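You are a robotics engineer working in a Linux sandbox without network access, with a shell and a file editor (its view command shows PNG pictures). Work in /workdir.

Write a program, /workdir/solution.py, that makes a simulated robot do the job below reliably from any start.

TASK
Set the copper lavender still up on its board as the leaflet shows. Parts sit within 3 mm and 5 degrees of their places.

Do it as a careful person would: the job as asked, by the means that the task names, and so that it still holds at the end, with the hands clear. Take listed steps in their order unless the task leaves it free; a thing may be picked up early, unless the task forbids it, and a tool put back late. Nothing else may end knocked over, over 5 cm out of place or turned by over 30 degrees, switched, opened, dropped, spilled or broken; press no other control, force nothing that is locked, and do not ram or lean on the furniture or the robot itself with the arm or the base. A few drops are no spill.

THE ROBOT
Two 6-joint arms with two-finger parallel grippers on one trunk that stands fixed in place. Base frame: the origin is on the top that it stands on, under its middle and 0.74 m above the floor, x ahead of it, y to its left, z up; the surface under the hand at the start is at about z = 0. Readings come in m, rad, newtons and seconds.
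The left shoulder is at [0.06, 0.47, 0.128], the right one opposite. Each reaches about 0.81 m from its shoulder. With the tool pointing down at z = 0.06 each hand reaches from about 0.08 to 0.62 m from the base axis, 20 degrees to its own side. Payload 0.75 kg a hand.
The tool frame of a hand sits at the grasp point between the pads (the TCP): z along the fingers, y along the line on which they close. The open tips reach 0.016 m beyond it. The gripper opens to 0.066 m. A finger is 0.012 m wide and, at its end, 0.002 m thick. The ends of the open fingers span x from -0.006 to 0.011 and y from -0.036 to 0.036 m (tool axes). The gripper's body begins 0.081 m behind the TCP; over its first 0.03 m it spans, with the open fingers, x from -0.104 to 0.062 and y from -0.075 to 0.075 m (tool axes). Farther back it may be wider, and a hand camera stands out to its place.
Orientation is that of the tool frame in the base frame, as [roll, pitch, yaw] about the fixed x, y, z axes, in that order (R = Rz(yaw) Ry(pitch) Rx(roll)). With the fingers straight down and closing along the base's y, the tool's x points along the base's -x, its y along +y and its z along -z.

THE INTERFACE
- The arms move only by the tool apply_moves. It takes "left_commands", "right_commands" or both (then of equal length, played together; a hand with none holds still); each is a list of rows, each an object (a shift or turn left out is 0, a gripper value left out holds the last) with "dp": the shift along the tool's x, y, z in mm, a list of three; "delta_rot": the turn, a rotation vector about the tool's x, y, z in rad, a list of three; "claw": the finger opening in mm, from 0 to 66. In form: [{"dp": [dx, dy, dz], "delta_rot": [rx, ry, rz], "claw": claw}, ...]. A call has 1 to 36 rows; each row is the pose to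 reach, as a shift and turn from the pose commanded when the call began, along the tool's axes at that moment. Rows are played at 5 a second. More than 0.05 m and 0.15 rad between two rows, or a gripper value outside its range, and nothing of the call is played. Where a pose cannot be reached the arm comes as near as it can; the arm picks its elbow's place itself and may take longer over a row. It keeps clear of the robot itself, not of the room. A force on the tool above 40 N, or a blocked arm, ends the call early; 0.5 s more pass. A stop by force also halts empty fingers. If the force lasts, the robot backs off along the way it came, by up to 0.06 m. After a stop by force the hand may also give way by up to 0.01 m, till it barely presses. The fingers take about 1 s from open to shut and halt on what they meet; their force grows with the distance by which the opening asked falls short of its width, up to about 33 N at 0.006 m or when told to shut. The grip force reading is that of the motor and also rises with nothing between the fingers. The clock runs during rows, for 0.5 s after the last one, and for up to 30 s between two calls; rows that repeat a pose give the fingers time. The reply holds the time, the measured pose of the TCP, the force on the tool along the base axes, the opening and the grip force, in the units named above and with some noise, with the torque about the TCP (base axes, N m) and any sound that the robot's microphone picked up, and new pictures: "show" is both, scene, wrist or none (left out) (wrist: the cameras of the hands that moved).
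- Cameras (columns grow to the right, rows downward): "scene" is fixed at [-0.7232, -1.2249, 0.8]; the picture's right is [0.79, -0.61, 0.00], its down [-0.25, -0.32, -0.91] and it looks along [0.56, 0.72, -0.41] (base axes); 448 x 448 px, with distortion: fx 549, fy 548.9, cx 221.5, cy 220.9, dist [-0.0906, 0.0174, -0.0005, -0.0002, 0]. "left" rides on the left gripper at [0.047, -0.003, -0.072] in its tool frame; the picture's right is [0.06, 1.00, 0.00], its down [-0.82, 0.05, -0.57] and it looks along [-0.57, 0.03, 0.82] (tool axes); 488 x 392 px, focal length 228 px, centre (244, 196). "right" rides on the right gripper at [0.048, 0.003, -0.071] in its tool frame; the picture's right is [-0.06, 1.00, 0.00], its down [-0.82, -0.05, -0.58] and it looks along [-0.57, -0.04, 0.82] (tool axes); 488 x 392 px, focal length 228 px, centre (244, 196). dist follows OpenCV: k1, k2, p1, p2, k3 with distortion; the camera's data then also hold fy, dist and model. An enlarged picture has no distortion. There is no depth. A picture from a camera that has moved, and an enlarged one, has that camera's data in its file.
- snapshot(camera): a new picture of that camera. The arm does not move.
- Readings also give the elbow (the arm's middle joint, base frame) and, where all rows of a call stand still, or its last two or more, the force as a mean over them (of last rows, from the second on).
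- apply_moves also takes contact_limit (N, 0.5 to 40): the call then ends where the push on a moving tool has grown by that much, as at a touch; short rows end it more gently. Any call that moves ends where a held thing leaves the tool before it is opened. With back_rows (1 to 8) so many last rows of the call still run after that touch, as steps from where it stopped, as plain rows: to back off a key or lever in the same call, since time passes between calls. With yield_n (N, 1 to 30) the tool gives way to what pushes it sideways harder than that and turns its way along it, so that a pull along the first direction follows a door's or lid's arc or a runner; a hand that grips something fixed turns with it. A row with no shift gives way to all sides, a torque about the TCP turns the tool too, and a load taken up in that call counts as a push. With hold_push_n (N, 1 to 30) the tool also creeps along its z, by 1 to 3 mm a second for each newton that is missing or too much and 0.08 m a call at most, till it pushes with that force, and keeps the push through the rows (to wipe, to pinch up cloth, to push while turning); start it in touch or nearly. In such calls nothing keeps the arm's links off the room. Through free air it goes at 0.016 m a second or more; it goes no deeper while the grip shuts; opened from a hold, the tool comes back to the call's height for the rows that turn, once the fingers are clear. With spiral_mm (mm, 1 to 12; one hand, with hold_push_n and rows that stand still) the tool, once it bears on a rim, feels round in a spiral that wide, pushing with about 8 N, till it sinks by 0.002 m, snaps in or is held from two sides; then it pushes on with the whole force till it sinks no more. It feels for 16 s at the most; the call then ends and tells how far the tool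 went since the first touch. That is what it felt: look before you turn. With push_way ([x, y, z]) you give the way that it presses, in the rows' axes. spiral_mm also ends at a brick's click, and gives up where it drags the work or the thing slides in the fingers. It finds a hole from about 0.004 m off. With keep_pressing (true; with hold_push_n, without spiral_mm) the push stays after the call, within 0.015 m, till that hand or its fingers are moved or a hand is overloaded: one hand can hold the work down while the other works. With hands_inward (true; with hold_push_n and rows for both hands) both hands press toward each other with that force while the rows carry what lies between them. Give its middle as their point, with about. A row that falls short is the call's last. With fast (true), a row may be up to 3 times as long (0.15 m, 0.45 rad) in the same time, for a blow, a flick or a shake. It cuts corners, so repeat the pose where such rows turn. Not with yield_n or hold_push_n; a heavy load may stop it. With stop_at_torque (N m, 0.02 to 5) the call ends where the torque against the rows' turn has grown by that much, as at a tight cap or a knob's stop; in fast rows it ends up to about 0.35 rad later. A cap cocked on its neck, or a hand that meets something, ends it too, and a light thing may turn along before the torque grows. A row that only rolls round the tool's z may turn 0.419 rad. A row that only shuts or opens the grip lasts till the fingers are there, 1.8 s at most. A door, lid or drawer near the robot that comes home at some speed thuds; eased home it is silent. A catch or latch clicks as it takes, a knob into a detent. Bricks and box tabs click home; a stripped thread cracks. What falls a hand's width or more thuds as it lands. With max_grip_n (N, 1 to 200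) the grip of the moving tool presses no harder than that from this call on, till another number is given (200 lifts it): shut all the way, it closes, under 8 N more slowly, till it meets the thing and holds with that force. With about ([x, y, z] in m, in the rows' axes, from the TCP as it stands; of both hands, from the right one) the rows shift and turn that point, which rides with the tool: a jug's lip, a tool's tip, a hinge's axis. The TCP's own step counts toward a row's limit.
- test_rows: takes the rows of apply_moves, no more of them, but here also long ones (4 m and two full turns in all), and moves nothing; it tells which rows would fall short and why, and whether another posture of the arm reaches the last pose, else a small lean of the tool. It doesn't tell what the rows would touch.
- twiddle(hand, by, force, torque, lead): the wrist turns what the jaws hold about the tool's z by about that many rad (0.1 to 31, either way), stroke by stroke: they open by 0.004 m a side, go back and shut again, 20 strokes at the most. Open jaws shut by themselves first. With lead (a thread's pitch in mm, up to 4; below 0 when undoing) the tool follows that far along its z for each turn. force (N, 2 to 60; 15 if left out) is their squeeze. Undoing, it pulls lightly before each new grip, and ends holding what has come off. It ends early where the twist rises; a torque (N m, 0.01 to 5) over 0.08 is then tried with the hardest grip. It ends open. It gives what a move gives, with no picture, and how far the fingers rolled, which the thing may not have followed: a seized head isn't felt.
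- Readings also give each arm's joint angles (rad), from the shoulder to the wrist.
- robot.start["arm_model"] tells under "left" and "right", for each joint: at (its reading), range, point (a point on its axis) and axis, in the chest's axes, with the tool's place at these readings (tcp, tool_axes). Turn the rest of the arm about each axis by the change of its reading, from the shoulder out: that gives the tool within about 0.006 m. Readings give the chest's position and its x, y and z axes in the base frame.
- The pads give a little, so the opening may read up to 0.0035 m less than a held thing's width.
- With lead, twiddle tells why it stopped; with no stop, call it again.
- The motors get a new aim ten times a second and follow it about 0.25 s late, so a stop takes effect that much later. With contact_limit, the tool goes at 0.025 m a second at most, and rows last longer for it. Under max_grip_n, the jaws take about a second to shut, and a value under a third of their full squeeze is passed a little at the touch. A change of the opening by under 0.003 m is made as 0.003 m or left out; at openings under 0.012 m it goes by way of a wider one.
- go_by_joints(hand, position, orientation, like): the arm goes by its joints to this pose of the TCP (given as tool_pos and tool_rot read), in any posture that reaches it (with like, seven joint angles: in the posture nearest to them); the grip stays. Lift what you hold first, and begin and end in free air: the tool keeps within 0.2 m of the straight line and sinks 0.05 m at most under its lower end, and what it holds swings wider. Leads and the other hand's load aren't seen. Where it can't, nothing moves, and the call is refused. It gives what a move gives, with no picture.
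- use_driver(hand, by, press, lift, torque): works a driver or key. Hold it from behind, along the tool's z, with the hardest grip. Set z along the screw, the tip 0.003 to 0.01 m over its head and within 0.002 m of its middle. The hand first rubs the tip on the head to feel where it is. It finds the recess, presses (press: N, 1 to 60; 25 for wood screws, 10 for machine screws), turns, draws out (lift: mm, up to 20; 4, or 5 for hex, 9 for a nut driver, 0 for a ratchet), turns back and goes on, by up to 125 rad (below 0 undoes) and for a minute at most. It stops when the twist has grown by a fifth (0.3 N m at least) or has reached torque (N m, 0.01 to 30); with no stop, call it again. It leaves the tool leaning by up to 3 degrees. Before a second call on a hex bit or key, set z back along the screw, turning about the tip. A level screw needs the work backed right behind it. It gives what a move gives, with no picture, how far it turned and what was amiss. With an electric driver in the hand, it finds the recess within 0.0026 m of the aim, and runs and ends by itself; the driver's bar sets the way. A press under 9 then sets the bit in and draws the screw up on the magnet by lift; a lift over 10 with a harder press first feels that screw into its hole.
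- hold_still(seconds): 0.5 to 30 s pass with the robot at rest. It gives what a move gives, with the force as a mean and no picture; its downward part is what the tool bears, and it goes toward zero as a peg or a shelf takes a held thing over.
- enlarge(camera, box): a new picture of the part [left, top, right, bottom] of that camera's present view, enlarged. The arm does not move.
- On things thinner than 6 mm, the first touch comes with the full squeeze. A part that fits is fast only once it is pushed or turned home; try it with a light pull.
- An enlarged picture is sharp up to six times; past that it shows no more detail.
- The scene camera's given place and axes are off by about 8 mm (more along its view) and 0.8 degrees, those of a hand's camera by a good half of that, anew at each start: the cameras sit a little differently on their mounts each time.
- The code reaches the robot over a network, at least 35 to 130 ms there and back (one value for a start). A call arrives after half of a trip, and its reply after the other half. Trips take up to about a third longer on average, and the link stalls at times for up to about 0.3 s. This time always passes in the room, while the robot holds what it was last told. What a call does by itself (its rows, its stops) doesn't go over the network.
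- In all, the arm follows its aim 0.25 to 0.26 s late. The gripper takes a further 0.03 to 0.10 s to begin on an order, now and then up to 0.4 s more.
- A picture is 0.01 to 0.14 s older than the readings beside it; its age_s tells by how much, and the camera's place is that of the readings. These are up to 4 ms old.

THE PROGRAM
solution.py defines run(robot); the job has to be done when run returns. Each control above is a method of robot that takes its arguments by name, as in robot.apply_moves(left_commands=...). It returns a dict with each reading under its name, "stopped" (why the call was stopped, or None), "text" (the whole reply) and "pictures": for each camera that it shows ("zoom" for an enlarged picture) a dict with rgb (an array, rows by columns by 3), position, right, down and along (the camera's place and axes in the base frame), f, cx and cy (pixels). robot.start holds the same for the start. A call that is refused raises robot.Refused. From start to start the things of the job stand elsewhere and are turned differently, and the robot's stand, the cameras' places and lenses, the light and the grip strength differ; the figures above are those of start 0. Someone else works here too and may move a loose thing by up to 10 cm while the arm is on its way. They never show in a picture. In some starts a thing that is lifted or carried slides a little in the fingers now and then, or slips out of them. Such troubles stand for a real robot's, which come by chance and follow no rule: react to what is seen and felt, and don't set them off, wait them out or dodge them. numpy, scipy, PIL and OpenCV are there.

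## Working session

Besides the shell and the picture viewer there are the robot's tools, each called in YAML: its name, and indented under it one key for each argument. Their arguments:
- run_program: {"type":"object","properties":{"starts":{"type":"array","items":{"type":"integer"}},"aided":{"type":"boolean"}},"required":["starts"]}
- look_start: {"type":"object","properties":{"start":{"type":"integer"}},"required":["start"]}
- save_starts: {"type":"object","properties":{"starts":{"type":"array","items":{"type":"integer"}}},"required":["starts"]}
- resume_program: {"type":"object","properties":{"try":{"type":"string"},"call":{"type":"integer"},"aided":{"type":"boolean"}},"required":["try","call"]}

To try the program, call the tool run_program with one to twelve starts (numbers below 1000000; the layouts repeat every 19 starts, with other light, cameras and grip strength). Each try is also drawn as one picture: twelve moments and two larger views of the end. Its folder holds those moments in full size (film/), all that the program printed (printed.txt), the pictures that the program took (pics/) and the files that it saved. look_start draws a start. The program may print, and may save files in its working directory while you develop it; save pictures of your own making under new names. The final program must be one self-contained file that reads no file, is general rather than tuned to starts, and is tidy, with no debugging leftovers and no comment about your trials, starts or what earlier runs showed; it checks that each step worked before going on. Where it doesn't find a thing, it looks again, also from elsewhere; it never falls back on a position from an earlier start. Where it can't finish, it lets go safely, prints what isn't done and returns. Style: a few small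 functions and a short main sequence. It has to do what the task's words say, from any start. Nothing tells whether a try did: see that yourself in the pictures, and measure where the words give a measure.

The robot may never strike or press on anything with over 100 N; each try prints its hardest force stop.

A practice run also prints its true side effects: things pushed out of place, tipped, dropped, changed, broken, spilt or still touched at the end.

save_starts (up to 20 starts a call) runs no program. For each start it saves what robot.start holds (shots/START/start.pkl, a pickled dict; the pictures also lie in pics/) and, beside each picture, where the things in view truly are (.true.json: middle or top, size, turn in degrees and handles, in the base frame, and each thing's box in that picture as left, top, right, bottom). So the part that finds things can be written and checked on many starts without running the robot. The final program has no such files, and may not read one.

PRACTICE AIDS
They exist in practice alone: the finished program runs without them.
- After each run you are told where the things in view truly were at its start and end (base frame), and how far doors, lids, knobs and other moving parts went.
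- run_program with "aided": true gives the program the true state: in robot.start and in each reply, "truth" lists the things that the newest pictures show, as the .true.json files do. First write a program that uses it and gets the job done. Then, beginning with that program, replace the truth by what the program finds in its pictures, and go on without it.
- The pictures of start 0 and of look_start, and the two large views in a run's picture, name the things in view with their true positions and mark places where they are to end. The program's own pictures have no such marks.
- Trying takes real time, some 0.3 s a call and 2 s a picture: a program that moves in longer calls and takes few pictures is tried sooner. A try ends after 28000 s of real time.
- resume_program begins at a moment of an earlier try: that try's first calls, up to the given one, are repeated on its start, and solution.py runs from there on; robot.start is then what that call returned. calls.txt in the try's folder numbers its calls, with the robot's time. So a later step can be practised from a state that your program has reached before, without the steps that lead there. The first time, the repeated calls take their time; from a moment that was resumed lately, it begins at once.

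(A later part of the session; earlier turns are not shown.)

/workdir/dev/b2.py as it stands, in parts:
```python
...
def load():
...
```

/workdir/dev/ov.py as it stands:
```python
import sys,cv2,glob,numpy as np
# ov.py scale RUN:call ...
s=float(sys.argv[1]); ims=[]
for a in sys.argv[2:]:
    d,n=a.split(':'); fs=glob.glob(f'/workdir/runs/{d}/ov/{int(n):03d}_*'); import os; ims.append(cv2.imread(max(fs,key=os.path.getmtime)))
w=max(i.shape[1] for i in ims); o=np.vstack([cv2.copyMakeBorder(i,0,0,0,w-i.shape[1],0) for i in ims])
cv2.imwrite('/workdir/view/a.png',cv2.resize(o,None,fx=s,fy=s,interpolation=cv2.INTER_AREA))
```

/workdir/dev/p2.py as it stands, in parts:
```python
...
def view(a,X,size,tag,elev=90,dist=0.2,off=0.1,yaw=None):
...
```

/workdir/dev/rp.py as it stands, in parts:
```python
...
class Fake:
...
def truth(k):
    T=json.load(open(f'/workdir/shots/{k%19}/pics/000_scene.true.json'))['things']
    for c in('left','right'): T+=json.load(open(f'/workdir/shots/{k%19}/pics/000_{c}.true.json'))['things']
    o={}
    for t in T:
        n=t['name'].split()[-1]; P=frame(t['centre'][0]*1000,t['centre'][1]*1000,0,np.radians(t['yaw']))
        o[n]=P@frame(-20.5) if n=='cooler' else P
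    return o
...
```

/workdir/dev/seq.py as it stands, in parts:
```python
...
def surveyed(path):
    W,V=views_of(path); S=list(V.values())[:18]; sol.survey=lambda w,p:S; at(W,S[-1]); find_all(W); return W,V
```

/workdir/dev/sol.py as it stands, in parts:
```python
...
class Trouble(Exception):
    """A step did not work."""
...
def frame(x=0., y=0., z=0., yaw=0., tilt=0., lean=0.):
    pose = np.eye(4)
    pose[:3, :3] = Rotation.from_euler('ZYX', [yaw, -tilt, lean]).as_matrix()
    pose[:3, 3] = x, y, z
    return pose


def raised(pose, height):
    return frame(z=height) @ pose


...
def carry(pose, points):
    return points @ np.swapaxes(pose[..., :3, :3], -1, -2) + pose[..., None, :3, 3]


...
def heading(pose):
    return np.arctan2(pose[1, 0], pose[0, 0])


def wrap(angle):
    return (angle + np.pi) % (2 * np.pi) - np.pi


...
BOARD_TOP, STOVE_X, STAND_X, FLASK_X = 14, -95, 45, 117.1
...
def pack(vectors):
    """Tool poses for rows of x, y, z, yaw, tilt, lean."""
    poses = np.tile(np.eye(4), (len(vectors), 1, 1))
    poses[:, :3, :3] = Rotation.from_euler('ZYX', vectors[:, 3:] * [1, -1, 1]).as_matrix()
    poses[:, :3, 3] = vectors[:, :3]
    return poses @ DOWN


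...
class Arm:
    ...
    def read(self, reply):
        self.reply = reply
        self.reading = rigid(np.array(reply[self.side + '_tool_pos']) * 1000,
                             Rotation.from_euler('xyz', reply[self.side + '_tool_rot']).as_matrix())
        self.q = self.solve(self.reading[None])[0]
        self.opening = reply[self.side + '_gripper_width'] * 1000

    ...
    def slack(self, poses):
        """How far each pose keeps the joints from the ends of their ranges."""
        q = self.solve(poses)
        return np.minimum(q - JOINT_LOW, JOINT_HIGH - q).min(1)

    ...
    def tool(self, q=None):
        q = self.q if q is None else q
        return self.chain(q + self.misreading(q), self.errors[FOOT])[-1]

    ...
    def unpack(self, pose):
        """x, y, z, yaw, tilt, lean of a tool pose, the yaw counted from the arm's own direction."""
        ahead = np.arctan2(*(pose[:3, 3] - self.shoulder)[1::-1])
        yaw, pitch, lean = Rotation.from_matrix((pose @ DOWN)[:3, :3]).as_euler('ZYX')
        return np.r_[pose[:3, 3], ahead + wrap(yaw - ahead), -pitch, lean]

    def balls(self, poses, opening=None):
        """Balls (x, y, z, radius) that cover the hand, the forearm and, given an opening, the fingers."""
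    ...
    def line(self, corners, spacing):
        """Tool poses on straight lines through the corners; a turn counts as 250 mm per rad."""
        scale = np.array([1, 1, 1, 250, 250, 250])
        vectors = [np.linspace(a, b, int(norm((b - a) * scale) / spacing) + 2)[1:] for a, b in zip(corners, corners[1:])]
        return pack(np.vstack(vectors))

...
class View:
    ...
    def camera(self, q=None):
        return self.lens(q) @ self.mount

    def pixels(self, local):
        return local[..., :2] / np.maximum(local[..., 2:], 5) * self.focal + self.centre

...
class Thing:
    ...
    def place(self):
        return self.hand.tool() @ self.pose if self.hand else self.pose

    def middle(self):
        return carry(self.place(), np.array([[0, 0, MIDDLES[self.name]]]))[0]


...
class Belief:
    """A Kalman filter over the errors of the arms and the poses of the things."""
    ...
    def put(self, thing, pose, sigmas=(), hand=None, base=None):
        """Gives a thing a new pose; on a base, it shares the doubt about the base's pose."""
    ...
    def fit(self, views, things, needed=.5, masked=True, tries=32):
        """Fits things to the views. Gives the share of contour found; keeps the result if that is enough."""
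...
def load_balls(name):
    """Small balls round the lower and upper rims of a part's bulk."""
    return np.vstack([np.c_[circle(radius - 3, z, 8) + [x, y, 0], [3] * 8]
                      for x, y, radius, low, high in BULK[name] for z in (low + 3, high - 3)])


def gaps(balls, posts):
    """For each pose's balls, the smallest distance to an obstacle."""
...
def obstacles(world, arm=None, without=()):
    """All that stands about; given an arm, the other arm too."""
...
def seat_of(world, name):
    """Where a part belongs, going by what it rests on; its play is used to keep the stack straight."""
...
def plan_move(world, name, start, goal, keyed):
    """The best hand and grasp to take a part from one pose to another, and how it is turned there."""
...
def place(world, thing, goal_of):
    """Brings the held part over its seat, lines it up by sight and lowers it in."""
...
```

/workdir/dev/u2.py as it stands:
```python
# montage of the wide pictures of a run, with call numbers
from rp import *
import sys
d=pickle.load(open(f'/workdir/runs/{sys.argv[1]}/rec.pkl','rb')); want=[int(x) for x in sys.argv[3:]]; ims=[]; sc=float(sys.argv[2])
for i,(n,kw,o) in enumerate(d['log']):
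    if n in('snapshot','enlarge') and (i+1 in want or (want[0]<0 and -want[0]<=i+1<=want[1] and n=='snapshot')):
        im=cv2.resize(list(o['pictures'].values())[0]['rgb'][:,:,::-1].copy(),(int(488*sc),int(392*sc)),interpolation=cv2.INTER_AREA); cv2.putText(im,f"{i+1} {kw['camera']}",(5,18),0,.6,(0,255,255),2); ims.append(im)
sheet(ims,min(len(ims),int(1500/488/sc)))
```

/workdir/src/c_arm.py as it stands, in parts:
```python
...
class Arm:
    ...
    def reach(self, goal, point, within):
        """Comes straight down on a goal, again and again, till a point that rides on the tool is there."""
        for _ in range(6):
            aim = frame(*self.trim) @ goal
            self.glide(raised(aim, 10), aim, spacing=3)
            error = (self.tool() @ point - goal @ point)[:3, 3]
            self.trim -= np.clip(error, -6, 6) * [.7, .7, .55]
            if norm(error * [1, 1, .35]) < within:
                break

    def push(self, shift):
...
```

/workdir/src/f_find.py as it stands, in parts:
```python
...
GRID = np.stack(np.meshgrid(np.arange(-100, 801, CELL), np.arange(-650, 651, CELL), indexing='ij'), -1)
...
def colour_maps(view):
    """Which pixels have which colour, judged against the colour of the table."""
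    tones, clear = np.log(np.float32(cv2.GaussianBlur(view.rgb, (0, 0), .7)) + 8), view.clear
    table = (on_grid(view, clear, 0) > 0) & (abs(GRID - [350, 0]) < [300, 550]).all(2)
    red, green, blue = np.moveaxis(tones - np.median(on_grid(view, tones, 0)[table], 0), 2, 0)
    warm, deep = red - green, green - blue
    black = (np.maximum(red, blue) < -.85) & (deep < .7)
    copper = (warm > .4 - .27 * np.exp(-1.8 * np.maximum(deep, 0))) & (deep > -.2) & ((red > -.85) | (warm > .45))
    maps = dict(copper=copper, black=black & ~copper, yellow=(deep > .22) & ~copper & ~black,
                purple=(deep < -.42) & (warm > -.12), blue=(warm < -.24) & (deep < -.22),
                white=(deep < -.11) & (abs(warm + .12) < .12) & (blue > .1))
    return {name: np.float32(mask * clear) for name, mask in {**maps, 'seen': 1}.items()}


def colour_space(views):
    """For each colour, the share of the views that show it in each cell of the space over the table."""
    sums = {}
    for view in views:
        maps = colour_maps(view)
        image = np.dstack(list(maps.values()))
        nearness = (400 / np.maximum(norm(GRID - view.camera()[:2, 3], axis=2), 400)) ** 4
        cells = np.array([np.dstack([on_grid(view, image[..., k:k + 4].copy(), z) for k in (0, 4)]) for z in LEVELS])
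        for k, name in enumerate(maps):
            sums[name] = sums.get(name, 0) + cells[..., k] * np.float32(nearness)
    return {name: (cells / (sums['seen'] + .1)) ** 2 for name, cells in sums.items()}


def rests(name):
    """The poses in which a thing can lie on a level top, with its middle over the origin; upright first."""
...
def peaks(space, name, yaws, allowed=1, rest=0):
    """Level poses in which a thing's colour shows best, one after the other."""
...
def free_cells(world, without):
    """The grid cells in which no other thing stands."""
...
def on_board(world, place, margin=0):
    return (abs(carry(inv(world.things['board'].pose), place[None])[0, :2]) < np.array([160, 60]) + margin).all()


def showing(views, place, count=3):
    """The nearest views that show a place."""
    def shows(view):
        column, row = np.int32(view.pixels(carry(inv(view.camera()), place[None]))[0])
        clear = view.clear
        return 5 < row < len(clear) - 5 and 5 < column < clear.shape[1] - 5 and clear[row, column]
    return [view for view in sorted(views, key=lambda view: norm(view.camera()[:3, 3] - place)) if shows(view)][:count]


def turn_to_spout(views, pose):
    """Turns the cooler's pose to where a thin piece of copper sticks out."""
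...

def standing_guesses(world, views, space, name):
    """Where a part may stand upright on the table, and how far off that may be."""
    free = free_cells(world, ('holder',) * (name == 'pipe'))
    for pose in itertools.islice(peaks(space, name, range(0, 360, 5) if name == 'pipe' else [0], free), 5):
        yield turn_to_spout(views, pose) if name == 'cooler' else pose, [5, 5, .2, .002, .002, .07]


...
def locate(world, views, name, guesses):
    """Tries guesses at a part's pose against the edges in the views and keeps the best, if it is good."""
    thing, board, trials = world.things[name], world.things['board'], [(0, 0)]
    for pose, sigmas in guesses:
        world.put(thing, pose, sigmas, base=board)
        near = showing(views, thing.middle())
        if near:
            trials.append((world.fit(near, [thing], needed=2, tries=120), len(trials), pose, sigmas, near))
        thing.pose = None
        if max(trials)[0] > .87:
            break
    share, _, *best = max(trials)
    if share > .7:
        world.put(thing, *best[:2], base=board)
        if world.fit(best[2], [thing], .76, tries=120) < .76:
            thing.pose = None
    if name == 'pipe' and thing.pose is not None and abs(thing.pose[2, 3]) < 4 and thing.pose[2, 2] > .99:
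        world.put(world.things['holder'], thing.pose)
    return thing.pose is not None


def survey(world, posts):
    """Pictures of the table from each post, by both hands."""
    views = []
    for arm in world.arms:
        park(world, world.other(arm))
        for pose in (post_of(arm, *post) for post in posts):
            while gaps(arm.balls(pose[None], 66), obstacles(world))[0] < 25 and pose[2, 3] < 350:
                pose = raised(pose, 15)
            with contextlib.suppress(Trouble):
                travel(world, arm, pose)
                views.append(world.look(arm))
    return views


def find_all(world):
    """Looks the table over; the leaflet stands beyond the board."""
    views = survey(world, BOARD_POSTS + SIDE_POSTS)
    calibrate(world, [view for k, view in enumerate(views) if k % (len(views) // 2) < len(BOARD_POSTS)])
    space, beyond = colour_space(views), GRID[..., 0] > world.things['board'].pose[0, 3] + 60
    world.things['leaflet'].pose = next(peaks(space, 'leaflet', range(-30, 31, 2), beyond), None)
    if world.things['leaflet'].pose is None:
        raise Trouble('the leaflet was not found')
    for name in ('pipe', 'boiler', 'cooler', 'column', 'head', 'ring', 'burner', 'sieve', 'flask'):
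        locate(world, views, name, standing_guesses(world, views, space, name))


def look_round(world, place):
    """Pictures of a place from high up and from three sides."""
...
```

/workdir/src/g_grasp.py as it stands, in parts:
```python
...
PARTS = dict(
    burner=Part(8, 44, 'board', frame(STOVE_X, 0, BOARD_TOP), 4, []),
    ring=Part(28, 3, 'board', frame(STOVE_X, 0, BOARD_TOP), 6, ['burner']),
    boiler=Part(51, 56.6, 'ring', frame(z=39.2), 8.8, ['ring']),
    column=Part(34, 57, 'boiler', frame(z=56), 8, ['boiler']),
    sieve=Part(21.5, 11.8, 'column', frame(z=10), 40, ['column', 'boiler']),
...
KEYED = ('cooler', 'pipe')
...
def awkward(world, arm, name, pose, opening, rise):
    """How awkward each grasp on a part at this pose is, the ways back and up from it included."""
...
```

```bash
cd /workdir/runs && awk '/move_part.*sieve/{p=1} p' 019_start43/log.txt | head -90 | cut -c1-170
```

```text
167 move_part  sieve 
167 plan_move  sieve   
167   plan 0.1 left tilt 10
167 pick  sieve left 
171   fit sieve 0.83 at [367.27 380.8   -0.12] d [ 1.   -0.62  0.03] [-0. -0. -0.]
172   reach 1 [-0.6 -0.9  1.4] turn [ 0.2 -0.6 -0.2]
173   fit sieve 0.79 at [366.97 380.8   -0.11] d [-0.3  -0.    0.01] [ 0. -0. -0.]
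174   reach 1 [ 0.2 -0.3 -1. ] turn [ 0.3 -0.3  0. ]
175   fit sieve 0.77 at [366.93 380.78  -0.11] d [-0.04 -0.01  0.01] [0. 0. 0.]
177   width 10.5
177 place  sieve 
178 look_out  right   
180   post [357.35 -87.58 251.09  84.09  60.54   0.01]
182   fit sieve 0.9 at [373.97  45.63 188.45] d [-0.25 -0.46  1.18] [-0.   0.8  0.1]
184   reach 2 [ 1.   0.4 -6.5] [-0.1  0.3 -3.7] turn [ 0.4  0.5 -0.3]
186   fit sieve 0.95 at [373.06  44.78 164.61] d [-0.67  0.83 -0.06] [ 0.9  0.1 -0.2]
191   reach 5 [ 0.2 -0.7 -2.1] [-0.2 -0.5  2.2] [-0.5  0.2 -2.1] [-0.5  0.2  1.3] [0.3 0.4 0.8] turn [0.6 0.5 0.2]
191 lower  sieve 
193   seated sieve True [0.03 0.36 0.92] [0.4 0.1 0. ] lag -10.0
193 let_go  left  
198   fit sieve 0.79 at [373.79  43.65 119.83] d [-0. -0. -0.] [-0. -0.  0.]
198   fit sieve 0.81 at [378.1   41.21 113.96] d [ 4.95  0.06 -5.88] [ 0.8 -4.4  0. ]
198   seated sieve False [ 5.27 -1.55 -4.93] [-0.5 -4.5  0. ] lag 
198 move_part  sieve 
198 plan_move  sieve   
198   plan 0.1 left tilt 10
198 pick  sieve left 
202   fit sieve 0.88 at [378.85  40.91 113.95] d [ 0.79  0.12 -0.07] [-0.1  0.3 -0.2]
203   reach 1 [ 0.3  0.3 -1. ] turn [-0.5  0.3  0.4]
204   fit sieve 0.79 at [378.81  40.97 113.94] d [-0.06  0.04 -0.  ] [-0.  -0.1 -0.1]
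210   reach 6 [ 1.3 -1.6 10.7] [ 0.6 -0.5 10.7] [ 0.7 -0.6 10.6] [ 0.3 -0.1 10.5] [ 0.6 -0.7 10.1] [ 0.8 -0.7 10. ] turn [-0.2 -2.7  0. ]
211   fit sieve 0.73 at [379.    40.72 113.92] d [ 0.29 -0.12 -0.04] [-0.2 -0.1 -0.7]
215   STOP stopped in row 3 (left hand): the force on the tool passed its limit at 40 N (the readings are from after the stop); the commanded pose is now the measured one
215   !! pick Trouble('the left arm was stopped: stopped in row 3 (left hand): the force on the tool passed its limit at 40 N (the readings are from after the stop); the 
215   !! move_part Trouble('the left arm was stopped: stopped in row 3 (left hand): the force on the tool passed its limit at 40 N (the readings are from after the stop);
215 free_hands 
217 search  sieve
217 look_round  
217 look_out  left    
219   post [301.23  42.84 243.99   0.69  33.45  -0.6 ]
219 look_out  left    
221   post [ 417.24  105.69  241.77 -120.11   32.98    0.06]
221 look_out  left    
223   post [305.42  23.38 241.19  12.03  32.97  -0.37]
223   fit sieve 0.93 at [375.66  44.36 120.85] d [-4.21  1.45  7.25] [ 1.4  1.3 -0.1]
223   found sieve [375.66  44.36 120.85] [-0.06 -0.    1.  ] -32
223 inspect 
223 search  column
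223 look_round  
224 look_out  left    
226   post [297.69  42.34 236.16   0.55  33.5   -0.44]
226 look_out  left    
228   post [ 409.34  107.89  236.73 -120.28   32.42    0.19]
228 look_out  left    
230   post [304.27  11.76 235.76  23.96  33.02  -0.02]
230   fit column 0.89 at [314.67 -75.58  27.47] d [-0.53 -1.04 -0.07] [-4.1 -3.5  0.4]
230   found column [314.67 -75.58  27.47] [-0.76  0.64 -0.06] 136
230   seated column False [ -35.54 -128.02  -81.48] [-86.9 -44.9  50.7] lag 
230 search  boiler
230 look_round  
231 look_out  left    
233   post [305.53  12.3  181.17  24.58  33.05  -0.64]
233 look_out  left    
234   TRUTH boiler [370.  46.  85.] -> [372.  44.  85.] 105.0 {'tilt': 0, 'foot_top_z': [0.053, 0.117]}
234   TRUTH column [369.  46. 134.] -> [372.  44. 134.] 61.0 {'tilt': 0, 'foot_top_z': [0.109, 0.159]}
234   TRUTH sieve [369.  47. 136.] -> [373.  43. 136.] -119.0 {'tilt': 0, 'foot_top_z': [0.119, 0.153]}
235   post [ 422.28   96.47  179.06 -132.23   32.93    0.04]
235 look_out  left    
237   post [322.34 101.17 178.25 -48.01  32.66   0.31]
237   fit boiler 0.57 at [640.37 230.18  -1.75] d [ 0.41 -0.03 -1.75] [ 0.2  0.  -0.8]
237 survey  
274 look_round  
275 look_out  left    
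277   post [509.83 297.59 153.33  -0.15  32.09   0.03]
277 look_out  left    
279   post [589.78 370.13 149.33 -95.75  33.38  -1.45]
279 look_out  left    
281   post [546.85 233.52 160.03  60.59  32.69  -0.58]
281   fit boiler 0.92 at [ 318.18 -142.76   53.46] d [-6.54 -7.51 -0.62] [-10.4   9.6   0.7]
281   found boiler [ 318.18 -142.76   53.46] [0.64 0.75 0.16] -121
281   seated boiler False [-114.   -158.5     1.24] [-64.9  50.6 -36.5] lag 
281 search  ring
281 look_round  
282 look_out  left    
284   post [303.71  74.63 159.48 -24.42  33.57   0.73]
284 look_out  left    
286   post [ 462.91  145.56  170.55 -132.1     6.98   -0.19]
286 look_out  left    
288   post [313.63  -1.27 167.07  36.77  33.22  -1.64]
288 survey  
```

```bash
cd /workdir && python3 dev/ov.py 1 019_start43:175 019_start43:186 019_start43:198 && awk '/move_part.*sieve/{p=1} p' runs/019_start53/log.txt | head -64 | cut -c1-150
```

```text
154 move_part  sieve 
154 plan_move  sieve   
154   plan 0.3 left tilt 15
154 pick  sieve left 
158   fit sieve 0.92 at [518.36  65.77   0.  ] d [ 0.21 -0.24  0.04] [-0. -0. -0.]
159   reach 1 [ 0.  -0.2  1.2] turn [-0.1  0.   0.1]
160   fit sieve 0.9 at [518.24  65.88   0.01] d [-0.11  0.1   0.01] [-0. -0. -0.]
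161   reach 1 [ 0.4 -0.6  0.7] turn [-0.1 -0.   0.1]
162   fit sieve 0.93 at [518.53  65.67   0.02] d [ 0.29 -0.2   0.01] [0. 0. 0.]
164   width 10.4
164 place  sieve 
165 look_out  right   
167   post [348.7   17.84 248.69  84.61  60.42  -0.14]
169   fit sieve 0.96 at [365.34 148.34 186.63] d [-1.74 -0.1   0.7 ] [ 0.8  0.4 -0.1]
170   reach 1 [ 1.4 -0.1 -3.3] turn [0.2 0.1 0.2]
172   fit sieve 0.96 at [365.81 146.05 165.71] d [ 0.43 -0.08  0.09] [ 0.1 -0.1 -0.1]
174   reach 2 [0.5 0.5 0. ] [ 0.1  0.3 -0.4] turn [ 0.2  0.  -0. ]
174 lower  sieve 
177   seated sieve True [ 1.73 -1.28  0.86] [-0.4 -0.8  0. ] lag 11.7
177 let_go  left  
182   fit board,burner,ring,boiler,column 0.73 at [364.25 146.45 109.33] d [ 0.1  -0.    0.13] [ 0.  -0.1 -0. ]
182   fit sieve 0.95 at [366.7  145.43 118.98] d [ 0.39  0.15 -1.17] [ 0.2 -0.2  0. ]
182   seated sieve False [ 2.9   0.03 -0.36] [ 0.2 -1.2 -0. ] lag 
182 move_part  sieve 
182 plan_move  sieve   
182   plan 0.0 left tilt 0
182 pick  sieve left 
186   fit sieve 0.88 at [366.89 145.84 119.  ] d [0.12 0.43 0.02] [0.3 0.  0.5]
187   reach 1 [1.5 0.  0.5] turn [-0.3 -0.4 -0. ]
188   fit sieve 0.74 at [366.74 145.92 119.02] d [-0.17  0.06  0.02] [ 0.  -0.   0.1]
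194   reach 6 [ 0.8 -0.3  6.4] [0.6 0.3 5.7] [0.7 0.3 5.5] [0.5 0.7 5.3] [0.2 0.  4.9] [ 0.3 -0.1  4.8] turn [-0.5 -2.5 -0.2]
195   fit sieve 0.77 at [366.8  145.79 118.99] d [ 0.09 -0.12 -0.03] [-0.  -0.1  0. ]
200   STOP stopped in row 16 (left hand): the force on the tool passed its limit at 40 N (the readings are from after the stop); the commanded pose is
200   !! pick Trouble('the left arm was stopped: stopped in row 16 (left hand): the force on the tool passed its limit at 40 N (the readings are from 
200   !! move_part Trouble('the left arm was stopped: stopped in row 16 (left hand): the force on the tool passed its limit at 40 N (the readings are 
200 free_hands 
201   TRUTH column [371. 144. 134.] -> [369. 142. 134.] 15.0 {'tilt': 0, 'foot_top_z': [0.109, 0.159]}
201   TRUTH sieve [372. 143. 136.] -> [369. 143. 136.] -42.0 {'tilt': 0, 'foot_top_z': [0.119, 0.153]}
202 search  sieve
202 look_round  
202 look_out  left    
204   post [290.52 144.82 247.11   0.06  33.25   0.01]
204 look_out  left    
206   post [ 427.49  189.47  244.2  -143.7    33.06   -0.24]
206 look_out  left    
208   post [315.98  88.44 247.06  47.79  33.05  -0.17]
208   fit sieve 0.98 at [363.46 142.36 120.65] d [-2.7  -3.93  1.73] [-1.   0.6  0. ]
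208   found sieve [363.46 142.36 120.65] [-0.01  0.02  1.  ] -9
208 inspect 
208 search  column
208 look_round  
209 look_out  left    
211   post [287.47 145.88 236.76   0.31  33.46  -0.12]
211 look_out  left    
213   post [ 424.38  189.75  235.4  -143.63   33.01   -0.23]
213 look_out  left    
215   post [313.55  89.71 236.59  47.68  33.17  -0.2 ]
215   fit column 0.93 at [363.12 144.29 107.68] d [-0.24 -2.37 -1.65] [-0.5  0.7  0. ]
215   found column [363.12 144.29 107.68] [0.01 0.01 1.  ] -20
215   seated column True [-1.25 -1.88 -1.12] [0.  0.9 0. ] lag 
215 move_part  sieve 
215 plan_move  sieve   
215   plan 0.0 left tilt 0
215 pick  sieve left 
```

View /workdir/view/a.png

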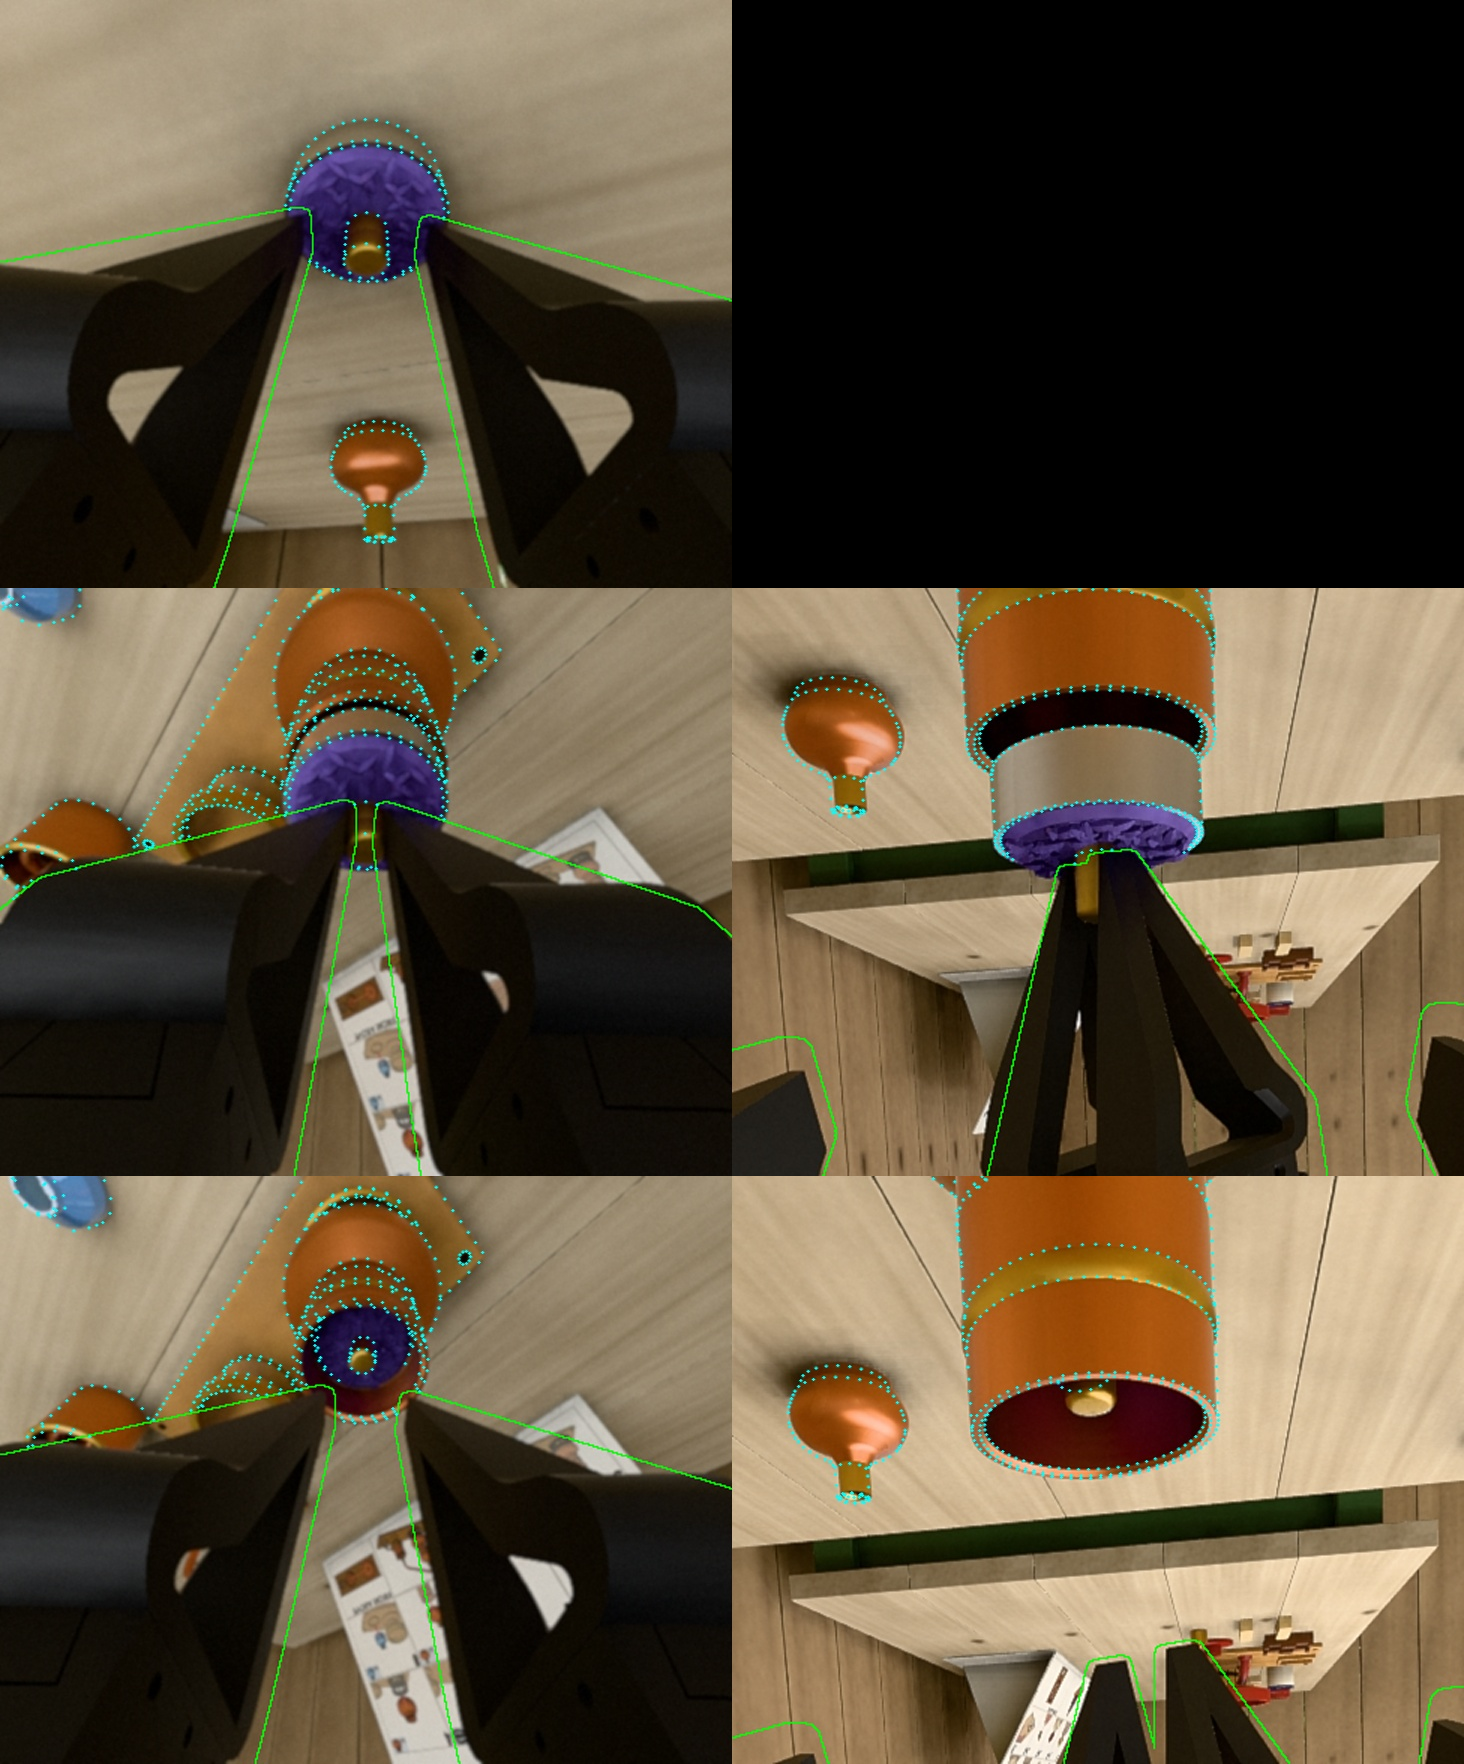

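```bash
cd /workdir && python3 dev/ov.py .62 019_start40:89 019_start40:96 019_start40:103 019_start43:230 && grep -n -B6 -A22 '!!' runs/019_start42/log.txt | cut -c1-150 | head -60
```

```text
181-252   reach 1 [ 1.1 -0.9 -0.3] turn [0.2 0.3 0.3]
182-253   fit cooler 0.98 at [469.18  43.23   0.08] d [-0.05  0.04  0.01] [ 0.  -0.   0.1]
183-257   reach 4 [ 0.5  1.3 -0.8] [ 1.   0.2 -1.1] [ 0.1  0.8 -3.4] [0.5 0.1 1.1] turn [0.6 0.1 0.4]
184-258   fit cooler 0.98 at [469.57  43.32   0.07] d [ 0.08 -0.4  -0.01] [-0. -0.  0.]
185-260   width 17.1
186-260 place  cooler 
187:260   !! place Trouble('the left hand has no clear way')
188:260   !! move_part Trouble('the left hand has no clear way')
189-260 free_hands 
190-261 set_down  cooler 
191-266 let_go  left  
192-271 search  cooler
193-271 look_round  
194-271 look_out  left    
195-273   post [436.02 339.62 156.7  -48.13  32.88   0.22]
196-273 look_out  left    
197-275   post [480.65 205.09 156.39  83.67  33.08  -0.02]
198-275 look_out  left    
199-277   post [ 540.28  338.55  157.98 -131.43   32.95    0.35]
200-277   fit cooler 0.97 at [490.02 279.39  -0.01] d [-0.32  0.52 -0.01] [ 0.  -0.1  0.7]
201-277   found cooler [490.02 279.39  -0.01] [ 0. -0.  1.] 151
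202-277 move_part  cooler 
203-277 plan_move  cooler   
204-277   plan 0.1 left tilt 0
205-277 pick  cooler left 
206-280   fit cooler 0.94 at [489.7  279.55  -0.  ] d [0.36 0.02 0.  ] [-0.  -0.   0.1]
207-281   reach 1 [ 0.6 -0.1  2.7] turn [-0.2 -0.1 -0. ]
208-282   fit cooler 0.94 at [489.54 279.52   0.  ] d [0.12 0.1  0.01] [-0. -0.  0.]
209-283   reach 1 [-0.2 -0.3  2. ] turn [-0.3 -0.2 -0. ]
210-284   fit cooler 0.93 at [489.25 279.54   0.02] d [0.27 0.12 0.01] [ 0. -0.  0.]
```

View /workdir/view/a.png

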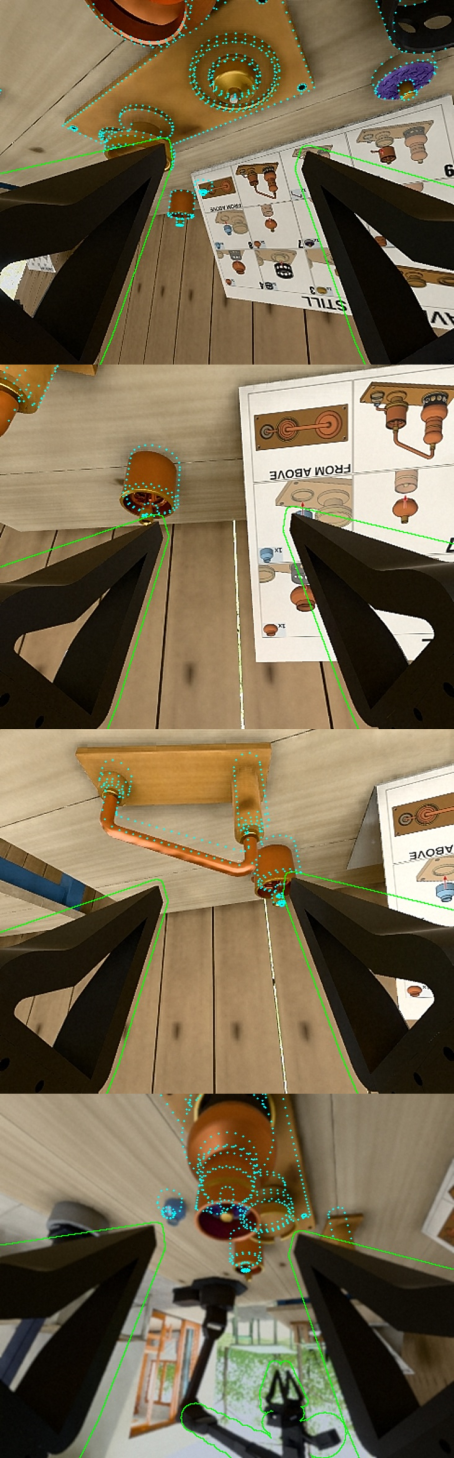

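```bash
cd /workdir/dev && cat > st.py <<'E'
# the believed state of a recorded run at a call
from rp import *
def state(path,call):
    d=pickle.load(open(f'/workdir/runs/{path}/rec.pkl','rb')); W=Belief(Fake(d))
    for n,kw,o in d['log'][:call]:
        if n=='apply_moves':
            for a in W.arms:
                if a.side+'_commands' in kw: a.read(o)
    s=[s for s in d['sets'] if s[0]<=call][-1]
    for n,p in s[3].items():
        if n!='fingers': W.things[n].pose=p
    W.done=s[4]; return W
E
cat > t11.py <<'E'
from st import *
W=state('019_start42',260); c=W.things['cooler']; goal=seat_of(W,'cooler'); plan=plan_move(W,'cooler',c.pose,goal,True); arm=plan.arm
print(plan.cost,arm.side,arm.unpack(c.pose@plan.grasp)*[1,1,1,57.3,57.3,57.3],arm.unpack(goal@plan.grasp)*[1,1,1,57.3,57.3,57.3], arm.unpack(arm.tool())*[1,1,1,57.3,57.3,57.3])
W.put(c,inv(plan.grasp),hand=arm)
posts=obstacles(W,arm); start=arm.unpack(arm.tool()); end=arm.unpack(raised(goal@plan.grasp,41))
local=load_balls('cooler')
def room(poses): return gaps(arm.balls(poses,arm.opening),posts),gaps(np.dstack([carry(poses@c.pose,local[:,:3]),np.tile(local[:,3],(len(poses),1))]),posts)
print(room(pack(np.array([start,end]))),arm.slack(pack(np.array([start,end]))))
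for up in (0,30,60):
    h=end[2]+up; P=arm.line([start,np.r_[start[:2],h,start[3:]],np.r_[end[:2],h,end[3:]],end],20); print(up,*[r.round() for r in room(P)],arm.slack(P).round(2),sep='\n')
E
python3 t11.py
```

```text
1.8232328571685044 left [ 461.07   39.84   88.78 -158.45  -30.06   -0.08] [332.28  62.96 150.72  20.77 -30.    -0.  ] [ 455.9    28.2   116.2  -158.53  -31.      0.61]
(array([60., 60.], dtype=float32), array([27.03, 29.  ], dtype=float32)) [0.11 0.26]
0
[60. 60. 60. 56. 56. 56. 55. 55. 54. 54. 53. 51. 50. 49. 48. 46. 44. 43. 41. 40. 38. 36. 34. 32. 30. 28. 26. 25. 24. 23. 22. 22. 22. 22. 23. 24. 25. 27. 28. 30. 60. 60. 60. 60. 60.]
[46. 60. 60. 60. 60. 60. 60. 60. 60. 56. 51. 45. 39. 35. 31. 29. 29. 29. 29. 29. 29. 29. 29. 29. 29. 29. 29. 29. 29. 29. 29. 29. 29. 29. 29. 29. 29. 29. 29. 29. 29. 29. 29. 29. 29.]
[ 0.04 -0.06 -0.23 -0.4  -0.4  -0.4  -0.4  -0.4  -0.4  -0.4  -0.4  -0.4  -0.4  -0.4  -0.4  -0.4  -0.4  -0.4  -0.4  -0.4  -0.4  -0.4  -0.4  -0.4  -0.4  -0.4  -0.4  -0.4  -0.4  -0.4  -0.4  -0.4  -0.4
 -0.4  -0.4  -0.4  -0.4  -0.4  -0.4  -0.4  -0.1   0.05  0.16  0.26  0.26]
30
[60. 60. 60. 53. 60. 60. 60. 60. 60. 60. 60. 60. 60. 60. 60. 60. 59. 57. 56. 54. 52. 50. 48. 46. 44. 42. 41. 39. 38. 37. 36. 35. 35. 35. 35. 36. 37. 38. 39. 41. 43. 45. 47. 60. 60. 60. 60. 60.]
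[45. 60. 60. 60. 60. 60. 60. 60. 60. 60. 60. 60. 60. 60. 60. 60. 60. 59. 59. 59. 59. 59. 59. 59. 59. 59. 59. 59. 59. 59. 59. 59. 59. 59. 59. 59. 59. 59. 59. 59. 59. 59. 59. 59. 59. 59. 44. 29.]
[ 0.04 -0.05 -0.19 -0.4  -0.4  -0.4  -0.4  -0.4  -0.4  -0.4  -0.4  -0.4  -0.4  -0.4  -0.4  -0.4  -0.4  -0.4  -0.4  -0.4  -0.4  -0.4  -0.4  -0.4  -0.4  -0.4  -0.4  -0.4  -0.4  -0.4  -0.4  -0.4  -0.4
 -0.4  -0.4  -0.4  -0.4  -0.4  -0.4  -0.4  -0.4  -0.4  -0.4  -0.21 -0.02  0.11  0.19  0.26]
60
[60. 60. 60. 57. 60. 60. 60. 60. 60. 60. 60. 60. 60. 60. 60. 60. 60. 60. 60. 60. 60. 60. 60. 59. 57. 55. 54. 52. 51. 50. 49. 49. 48. 48. 48. 49. 50. 51. 52. 53. 55. 57. 59. 60. 60. 60. 60. 60. 60.
 60. 60.]
[46. 60. 60. 60. 60. 60. 60. 60. 60. 60. 60. 60. 60. 60. 60. 60. 60. 60. 60. 60. 60. 60. 60. 60. 60. 60. 60. 60. 60. 60. 60. 60. 60. 60. 60. 60. 60. 60. 60. 60. 60. 60. 60. 60. 60. 60. 60. 60. 59.
 44. 29.]
[ 0.04 -0.07 -0.25 -0.4  -0.4  -0.4  -0.4  -0.4  -0.4  -0.4  -0.4  -0.4  -0.4  -0.4  -0.4  -0.4  -0.4  -0.4  -0.4  -0.4  -0.4  -0.4  -0.4  -0.4  -0.4  -0.4  -0.4  -0.4  -0.41 -0.42 -0.42 -0.42 -0.41
 -0.41 -0.4  -0.4  -0.4  -0.4  -0.4  -0.4  -0.4  -0.4  -0.4  -0.4  -0.4  -0.4  -0.12  0.01  0.11  0.19  0.26]
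```

```bash
cd /workdir && python3 - <<'E'
import re
def sub(f,a,b):
    s=open(f).read(); assert s.count(a)==1,(f,a,s.count(a)); open(f,'w').write(s.replace(a,b))
sub('src/c_arm.py','''            self.trim -= np.clip(error, -6, 6) * [.7, .7, .55]
            if norm(error * [1, 1, .35]) < within:
                break
''','''            self.trim = np.clip(self.trim - np.clip(error, -6, 6) * [.7, .7, .55], -8, 8)
            if norm(error * [1, 1, .35]) < within:
                break
        if norm(error) > 7:
            raise Trouble(f'something is in the way of the {self.side} hand')
''')
sub('src/g_grasp.py','''    for arm in world.arms:
        fetch = awkward(world, arm, name, start, min(part.width + 24, 66), 30)
        leave = awkward(world, arm, name, goal, part.width + 10, part.depth + 30)
        costs = fetch + slant + (leave if keyed else leave.min(1, keepdims=True))
''','''    lifted = raised(start @ ways, max((goal - start)[2, 3] + part.depth, 0) + 30).reshape(-1, 4, 4)
    for arm in world.arms:
        fetch = awkward(world, arm, name, start, min(part.width + 24, 66), 30)
        leave = awkward(world, arm, name, goal, part.width + 10, part.depth + 30)
        strain = (np.maximum(-arm.slack(lifted), 0) / .12).reshape(fetch.shape) ** 2
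        costs = fetch + slant + strain + (leave if keyed else leave.min(1, keepdims=True))
''')
sub('src/f_find.py','''def showing(views, place, count=3):
    """The nearest views that show a place."""
    def shows(view):
        column, row = np.int32(view.pixels(carry(inv(view.camera()), place[None]))[0])
        clear = view.clear
        return 5 < row < len(clear) - 5 and 5 < column < clear.shape[1] - 5 and clear[row, column]
''','''def showing(views, place, count=3):
    """The nearest views that show a place."""
    def shows(view):
        local = carry(inv(view.camera()), place[None])[0]
        (column, row), clear = np.int32(view.pixels(local)), view.clear
        return 0 < local[2] < 480 and 5 < row < len(clear) - 5 and 5 < column < clear.shape[1] - 5 and clear[row, column]
''')
sub('src/f_find.py',"        if near:\n","        if len(near) > 1:\n")
sub('src/f_find.py',"cells / (sums['seen'] + .1)","cells / np.maximum(sums['seen'], 1.5)")
E
cat > dev/t12.py <<'E'
# survey replay on all recorded runs
from seq import *
import sys,os
for p in sys.argv[1:]:
    p=os.path.basename(p); k=int(p.split('start')[1])
    t=time.process_time(); W,V=surveyed(p); T=truth(k)
    bad=[(n,None if W.things[n].pose is None else (W.things[n].pose-T[n])[:2,3].round().astype(int).tolist()) for n in PARTS if W.things[n].pose is None or n in T and (norm((W.things[n].pose-T[n])[:2,3])>14 or n in KEYED and abs(wrap(heading(W.things[n].pose)-heading(T[n])))>.1)]
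    print(p,bad,round(time.process_time()-t),flush=True)
E
bash dev/mk.sh dev/log.py dev/rec.py; cd dev; export OMP_NUM_THREADS=1; (python3 t12.py ../runs/018* > /tmp/o1 2>&1 & python3 t12.py ../runs/019* > /tmp/o2 2>&1; wait); cat /tmp/o1 /tmp/o2; grep -c None ../runs/01[89]*/log.txt
```

```text
018_start38 [('cooler', None)] 9
018_start40 [] 9
018_start43 [] 8
018_start44 [('burner', None)] 8
018_start45 [] 9
018_start46 [] 8
018_start47 [] 8
018_start48 [] 8
018_start49 [('flask', None)] 9
018_start50 [] 8
019_start39 [('head', None)] 9
019_start40 [] 9
019_start41 [('burner', None)] 8
019_start42 [] 8
019_start43 [] 9
019_start50 [] 9
019_start51 [] 9
019_start52 [] 8
019_start53 [] 8
019_start54 [] 8
019_start55 [] 9
019_start56 [] 8
../runs/018_start38/log.txt:1
../runs/018_start40/log.txt:1
../runs/018_start43/log.txt:1
../runs/018_start44/log.txt:1
../runs/018_start45/log.txt:1
../runs/018_start46/log.txt:1
../runs/018_start47/log.txt:1
../runs/018_start48/log.txt:1
../runs/018_start49/log.txt:1
../runs/018_start50/log.txt:1
../runs/019_start39/log.txt:1
../runs/019_start40/log.txt:1
../runs/019_start41/log.txt:1
../runs/019_start42/log.txt:1
../runs/019_start43/log.txt:1
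../runs/019_start50/log.txt:1
../runs/019_start51/log.txt:1
../runs/019_start52/log.txt:1
../runs/019_start53/log.txt:1
../runs/019_start54/log.txt:1
../runs/019_start55/log.txt:1
../runs/019_start56/log.txt:1
```

```bash
cd /workdir && cat > dev/sub.py <<'E'
def sub(f,a,b):
    f='/workdir/src/'+f; s=open(f).read(); assert s.count(a)==1,(f,a,s.count(a)); open(f,'w').write(s.replace(a,b))
def between(f,a,b,new):
    f='/workdir/src/'+f; s=open(f).read(); assert s.count(a)==1,(f,a); i=s.index(a); j=s.index(b,i) if b else len(s); open(f,'w').write(s[:i]+new+s[j:])
E
cd dev && python3 - <<'E'
from sub import *
sub('f_find.py',"cells / np.maximum(sums['seen'], 1.5)","cells / (sums['seen'] + .1)")
sub('f_find.py',"0 < local[2] < 480","0 < local[2] < 600")
sub('f_find.py',"(abs(GRID - [350, 0]) < [300, 550])","(abs(GRID - [375, 0]) < [325, 550])")
between('f_find.py','def standing_guesses','def survey(','''def standing_guesses(world, views, space, name, area=1):
    """Where a part may stand upright on the table, and how far off that may be."""
    free = free_cells(world, ('holder',) * (name == 'pipe')) * area
    for pose in itertools.islice(peaks(space, name, range(0, 360, 5) if name == 'pipe' else [0], free), 5):
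        yield turn_to_spout(views, pose) if name == 'cooler' else pose, [5, 5, .2, .002, .002, .07]


def fallen_guesses(world, views, space, name, area):
    """Where a part may have come to rest after a fall, upright or on its side."""
    def landed(pose):
        return raised(pose, BOARD_TOP * on_board(world, pose[:3, 3]))

    wide, free, poses = [7, 7, 3, .12, .12, .15], free_cells(world, ('board', 'holder')) * area, rests(name)
    if name == 'pipe':
        for rest in (1, 2):
            for pose in itertools.islice(peaks(space, name, range(0, 360, 5), free, rest), 3):
                yield landed(pose) @ poses[rest], wide
        return
    for pose in itertools.islice(peaks(space, name, range(0, 360, 30), free, 1), 3):
        yield turn_to_spout(views, landed(pose)) if name == 'cooler' else landed(pose), wide
        for rest, yaw in itertools.product(poses[1:], np.radians(range(0, 360, 24))):
            yield landed(pose) @ frame(yaw=yaw) @ rest, wide


def locate(world, views, name, guesses, least_views):
    """Tries guesses at a part's pose against the edges in the views and keeps the best, if it is good."""
    thing, board, trials = world.things[name], world.things['board'], [(0, 0)]
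    for pose, sigmas in guesses:
        world.put(thing, pose, sigmas, base=board)
        near = showing(views, thing.middle())
        if len(near) >= least_views:
            trials.append((world.fit(near, [thing], needed=2, tries=120), len(trials), pose, sigmas, near))
        thing.pose = None
        if max(trials)[0] > .87:
            break
    share, _, *best = max(trials)
    if share > .7:
        world.put(thing, *best[:2], base=board)
        if world.fit(best[2], [thing], .76, tries=120) < .76:
            thing.pose = None
    if name == 'pipe' and thing.pose is not None and abs(thing.pose[2, 3]) < 4 and thing.pose[2, 2] > .99:
        world.put(world.things['holder'], thing.pose)
    return thing.pose is not None


''')
sub('f_find.py',"standing_guesses(world, views, space, name))\n\n\ndef look_round","standing_guesses(world, views, space, name), 1)\n\n\ndef look_round")
E
cd .. && sed -n '/^def look_round/,$p' src/f_find.py >/dev/null; python3 dev/u2.py 2>/dev/null; cd dev && python3 u2.py 019_start43 .75 219 221 223 277 279 281
```

```text
(no output)
```

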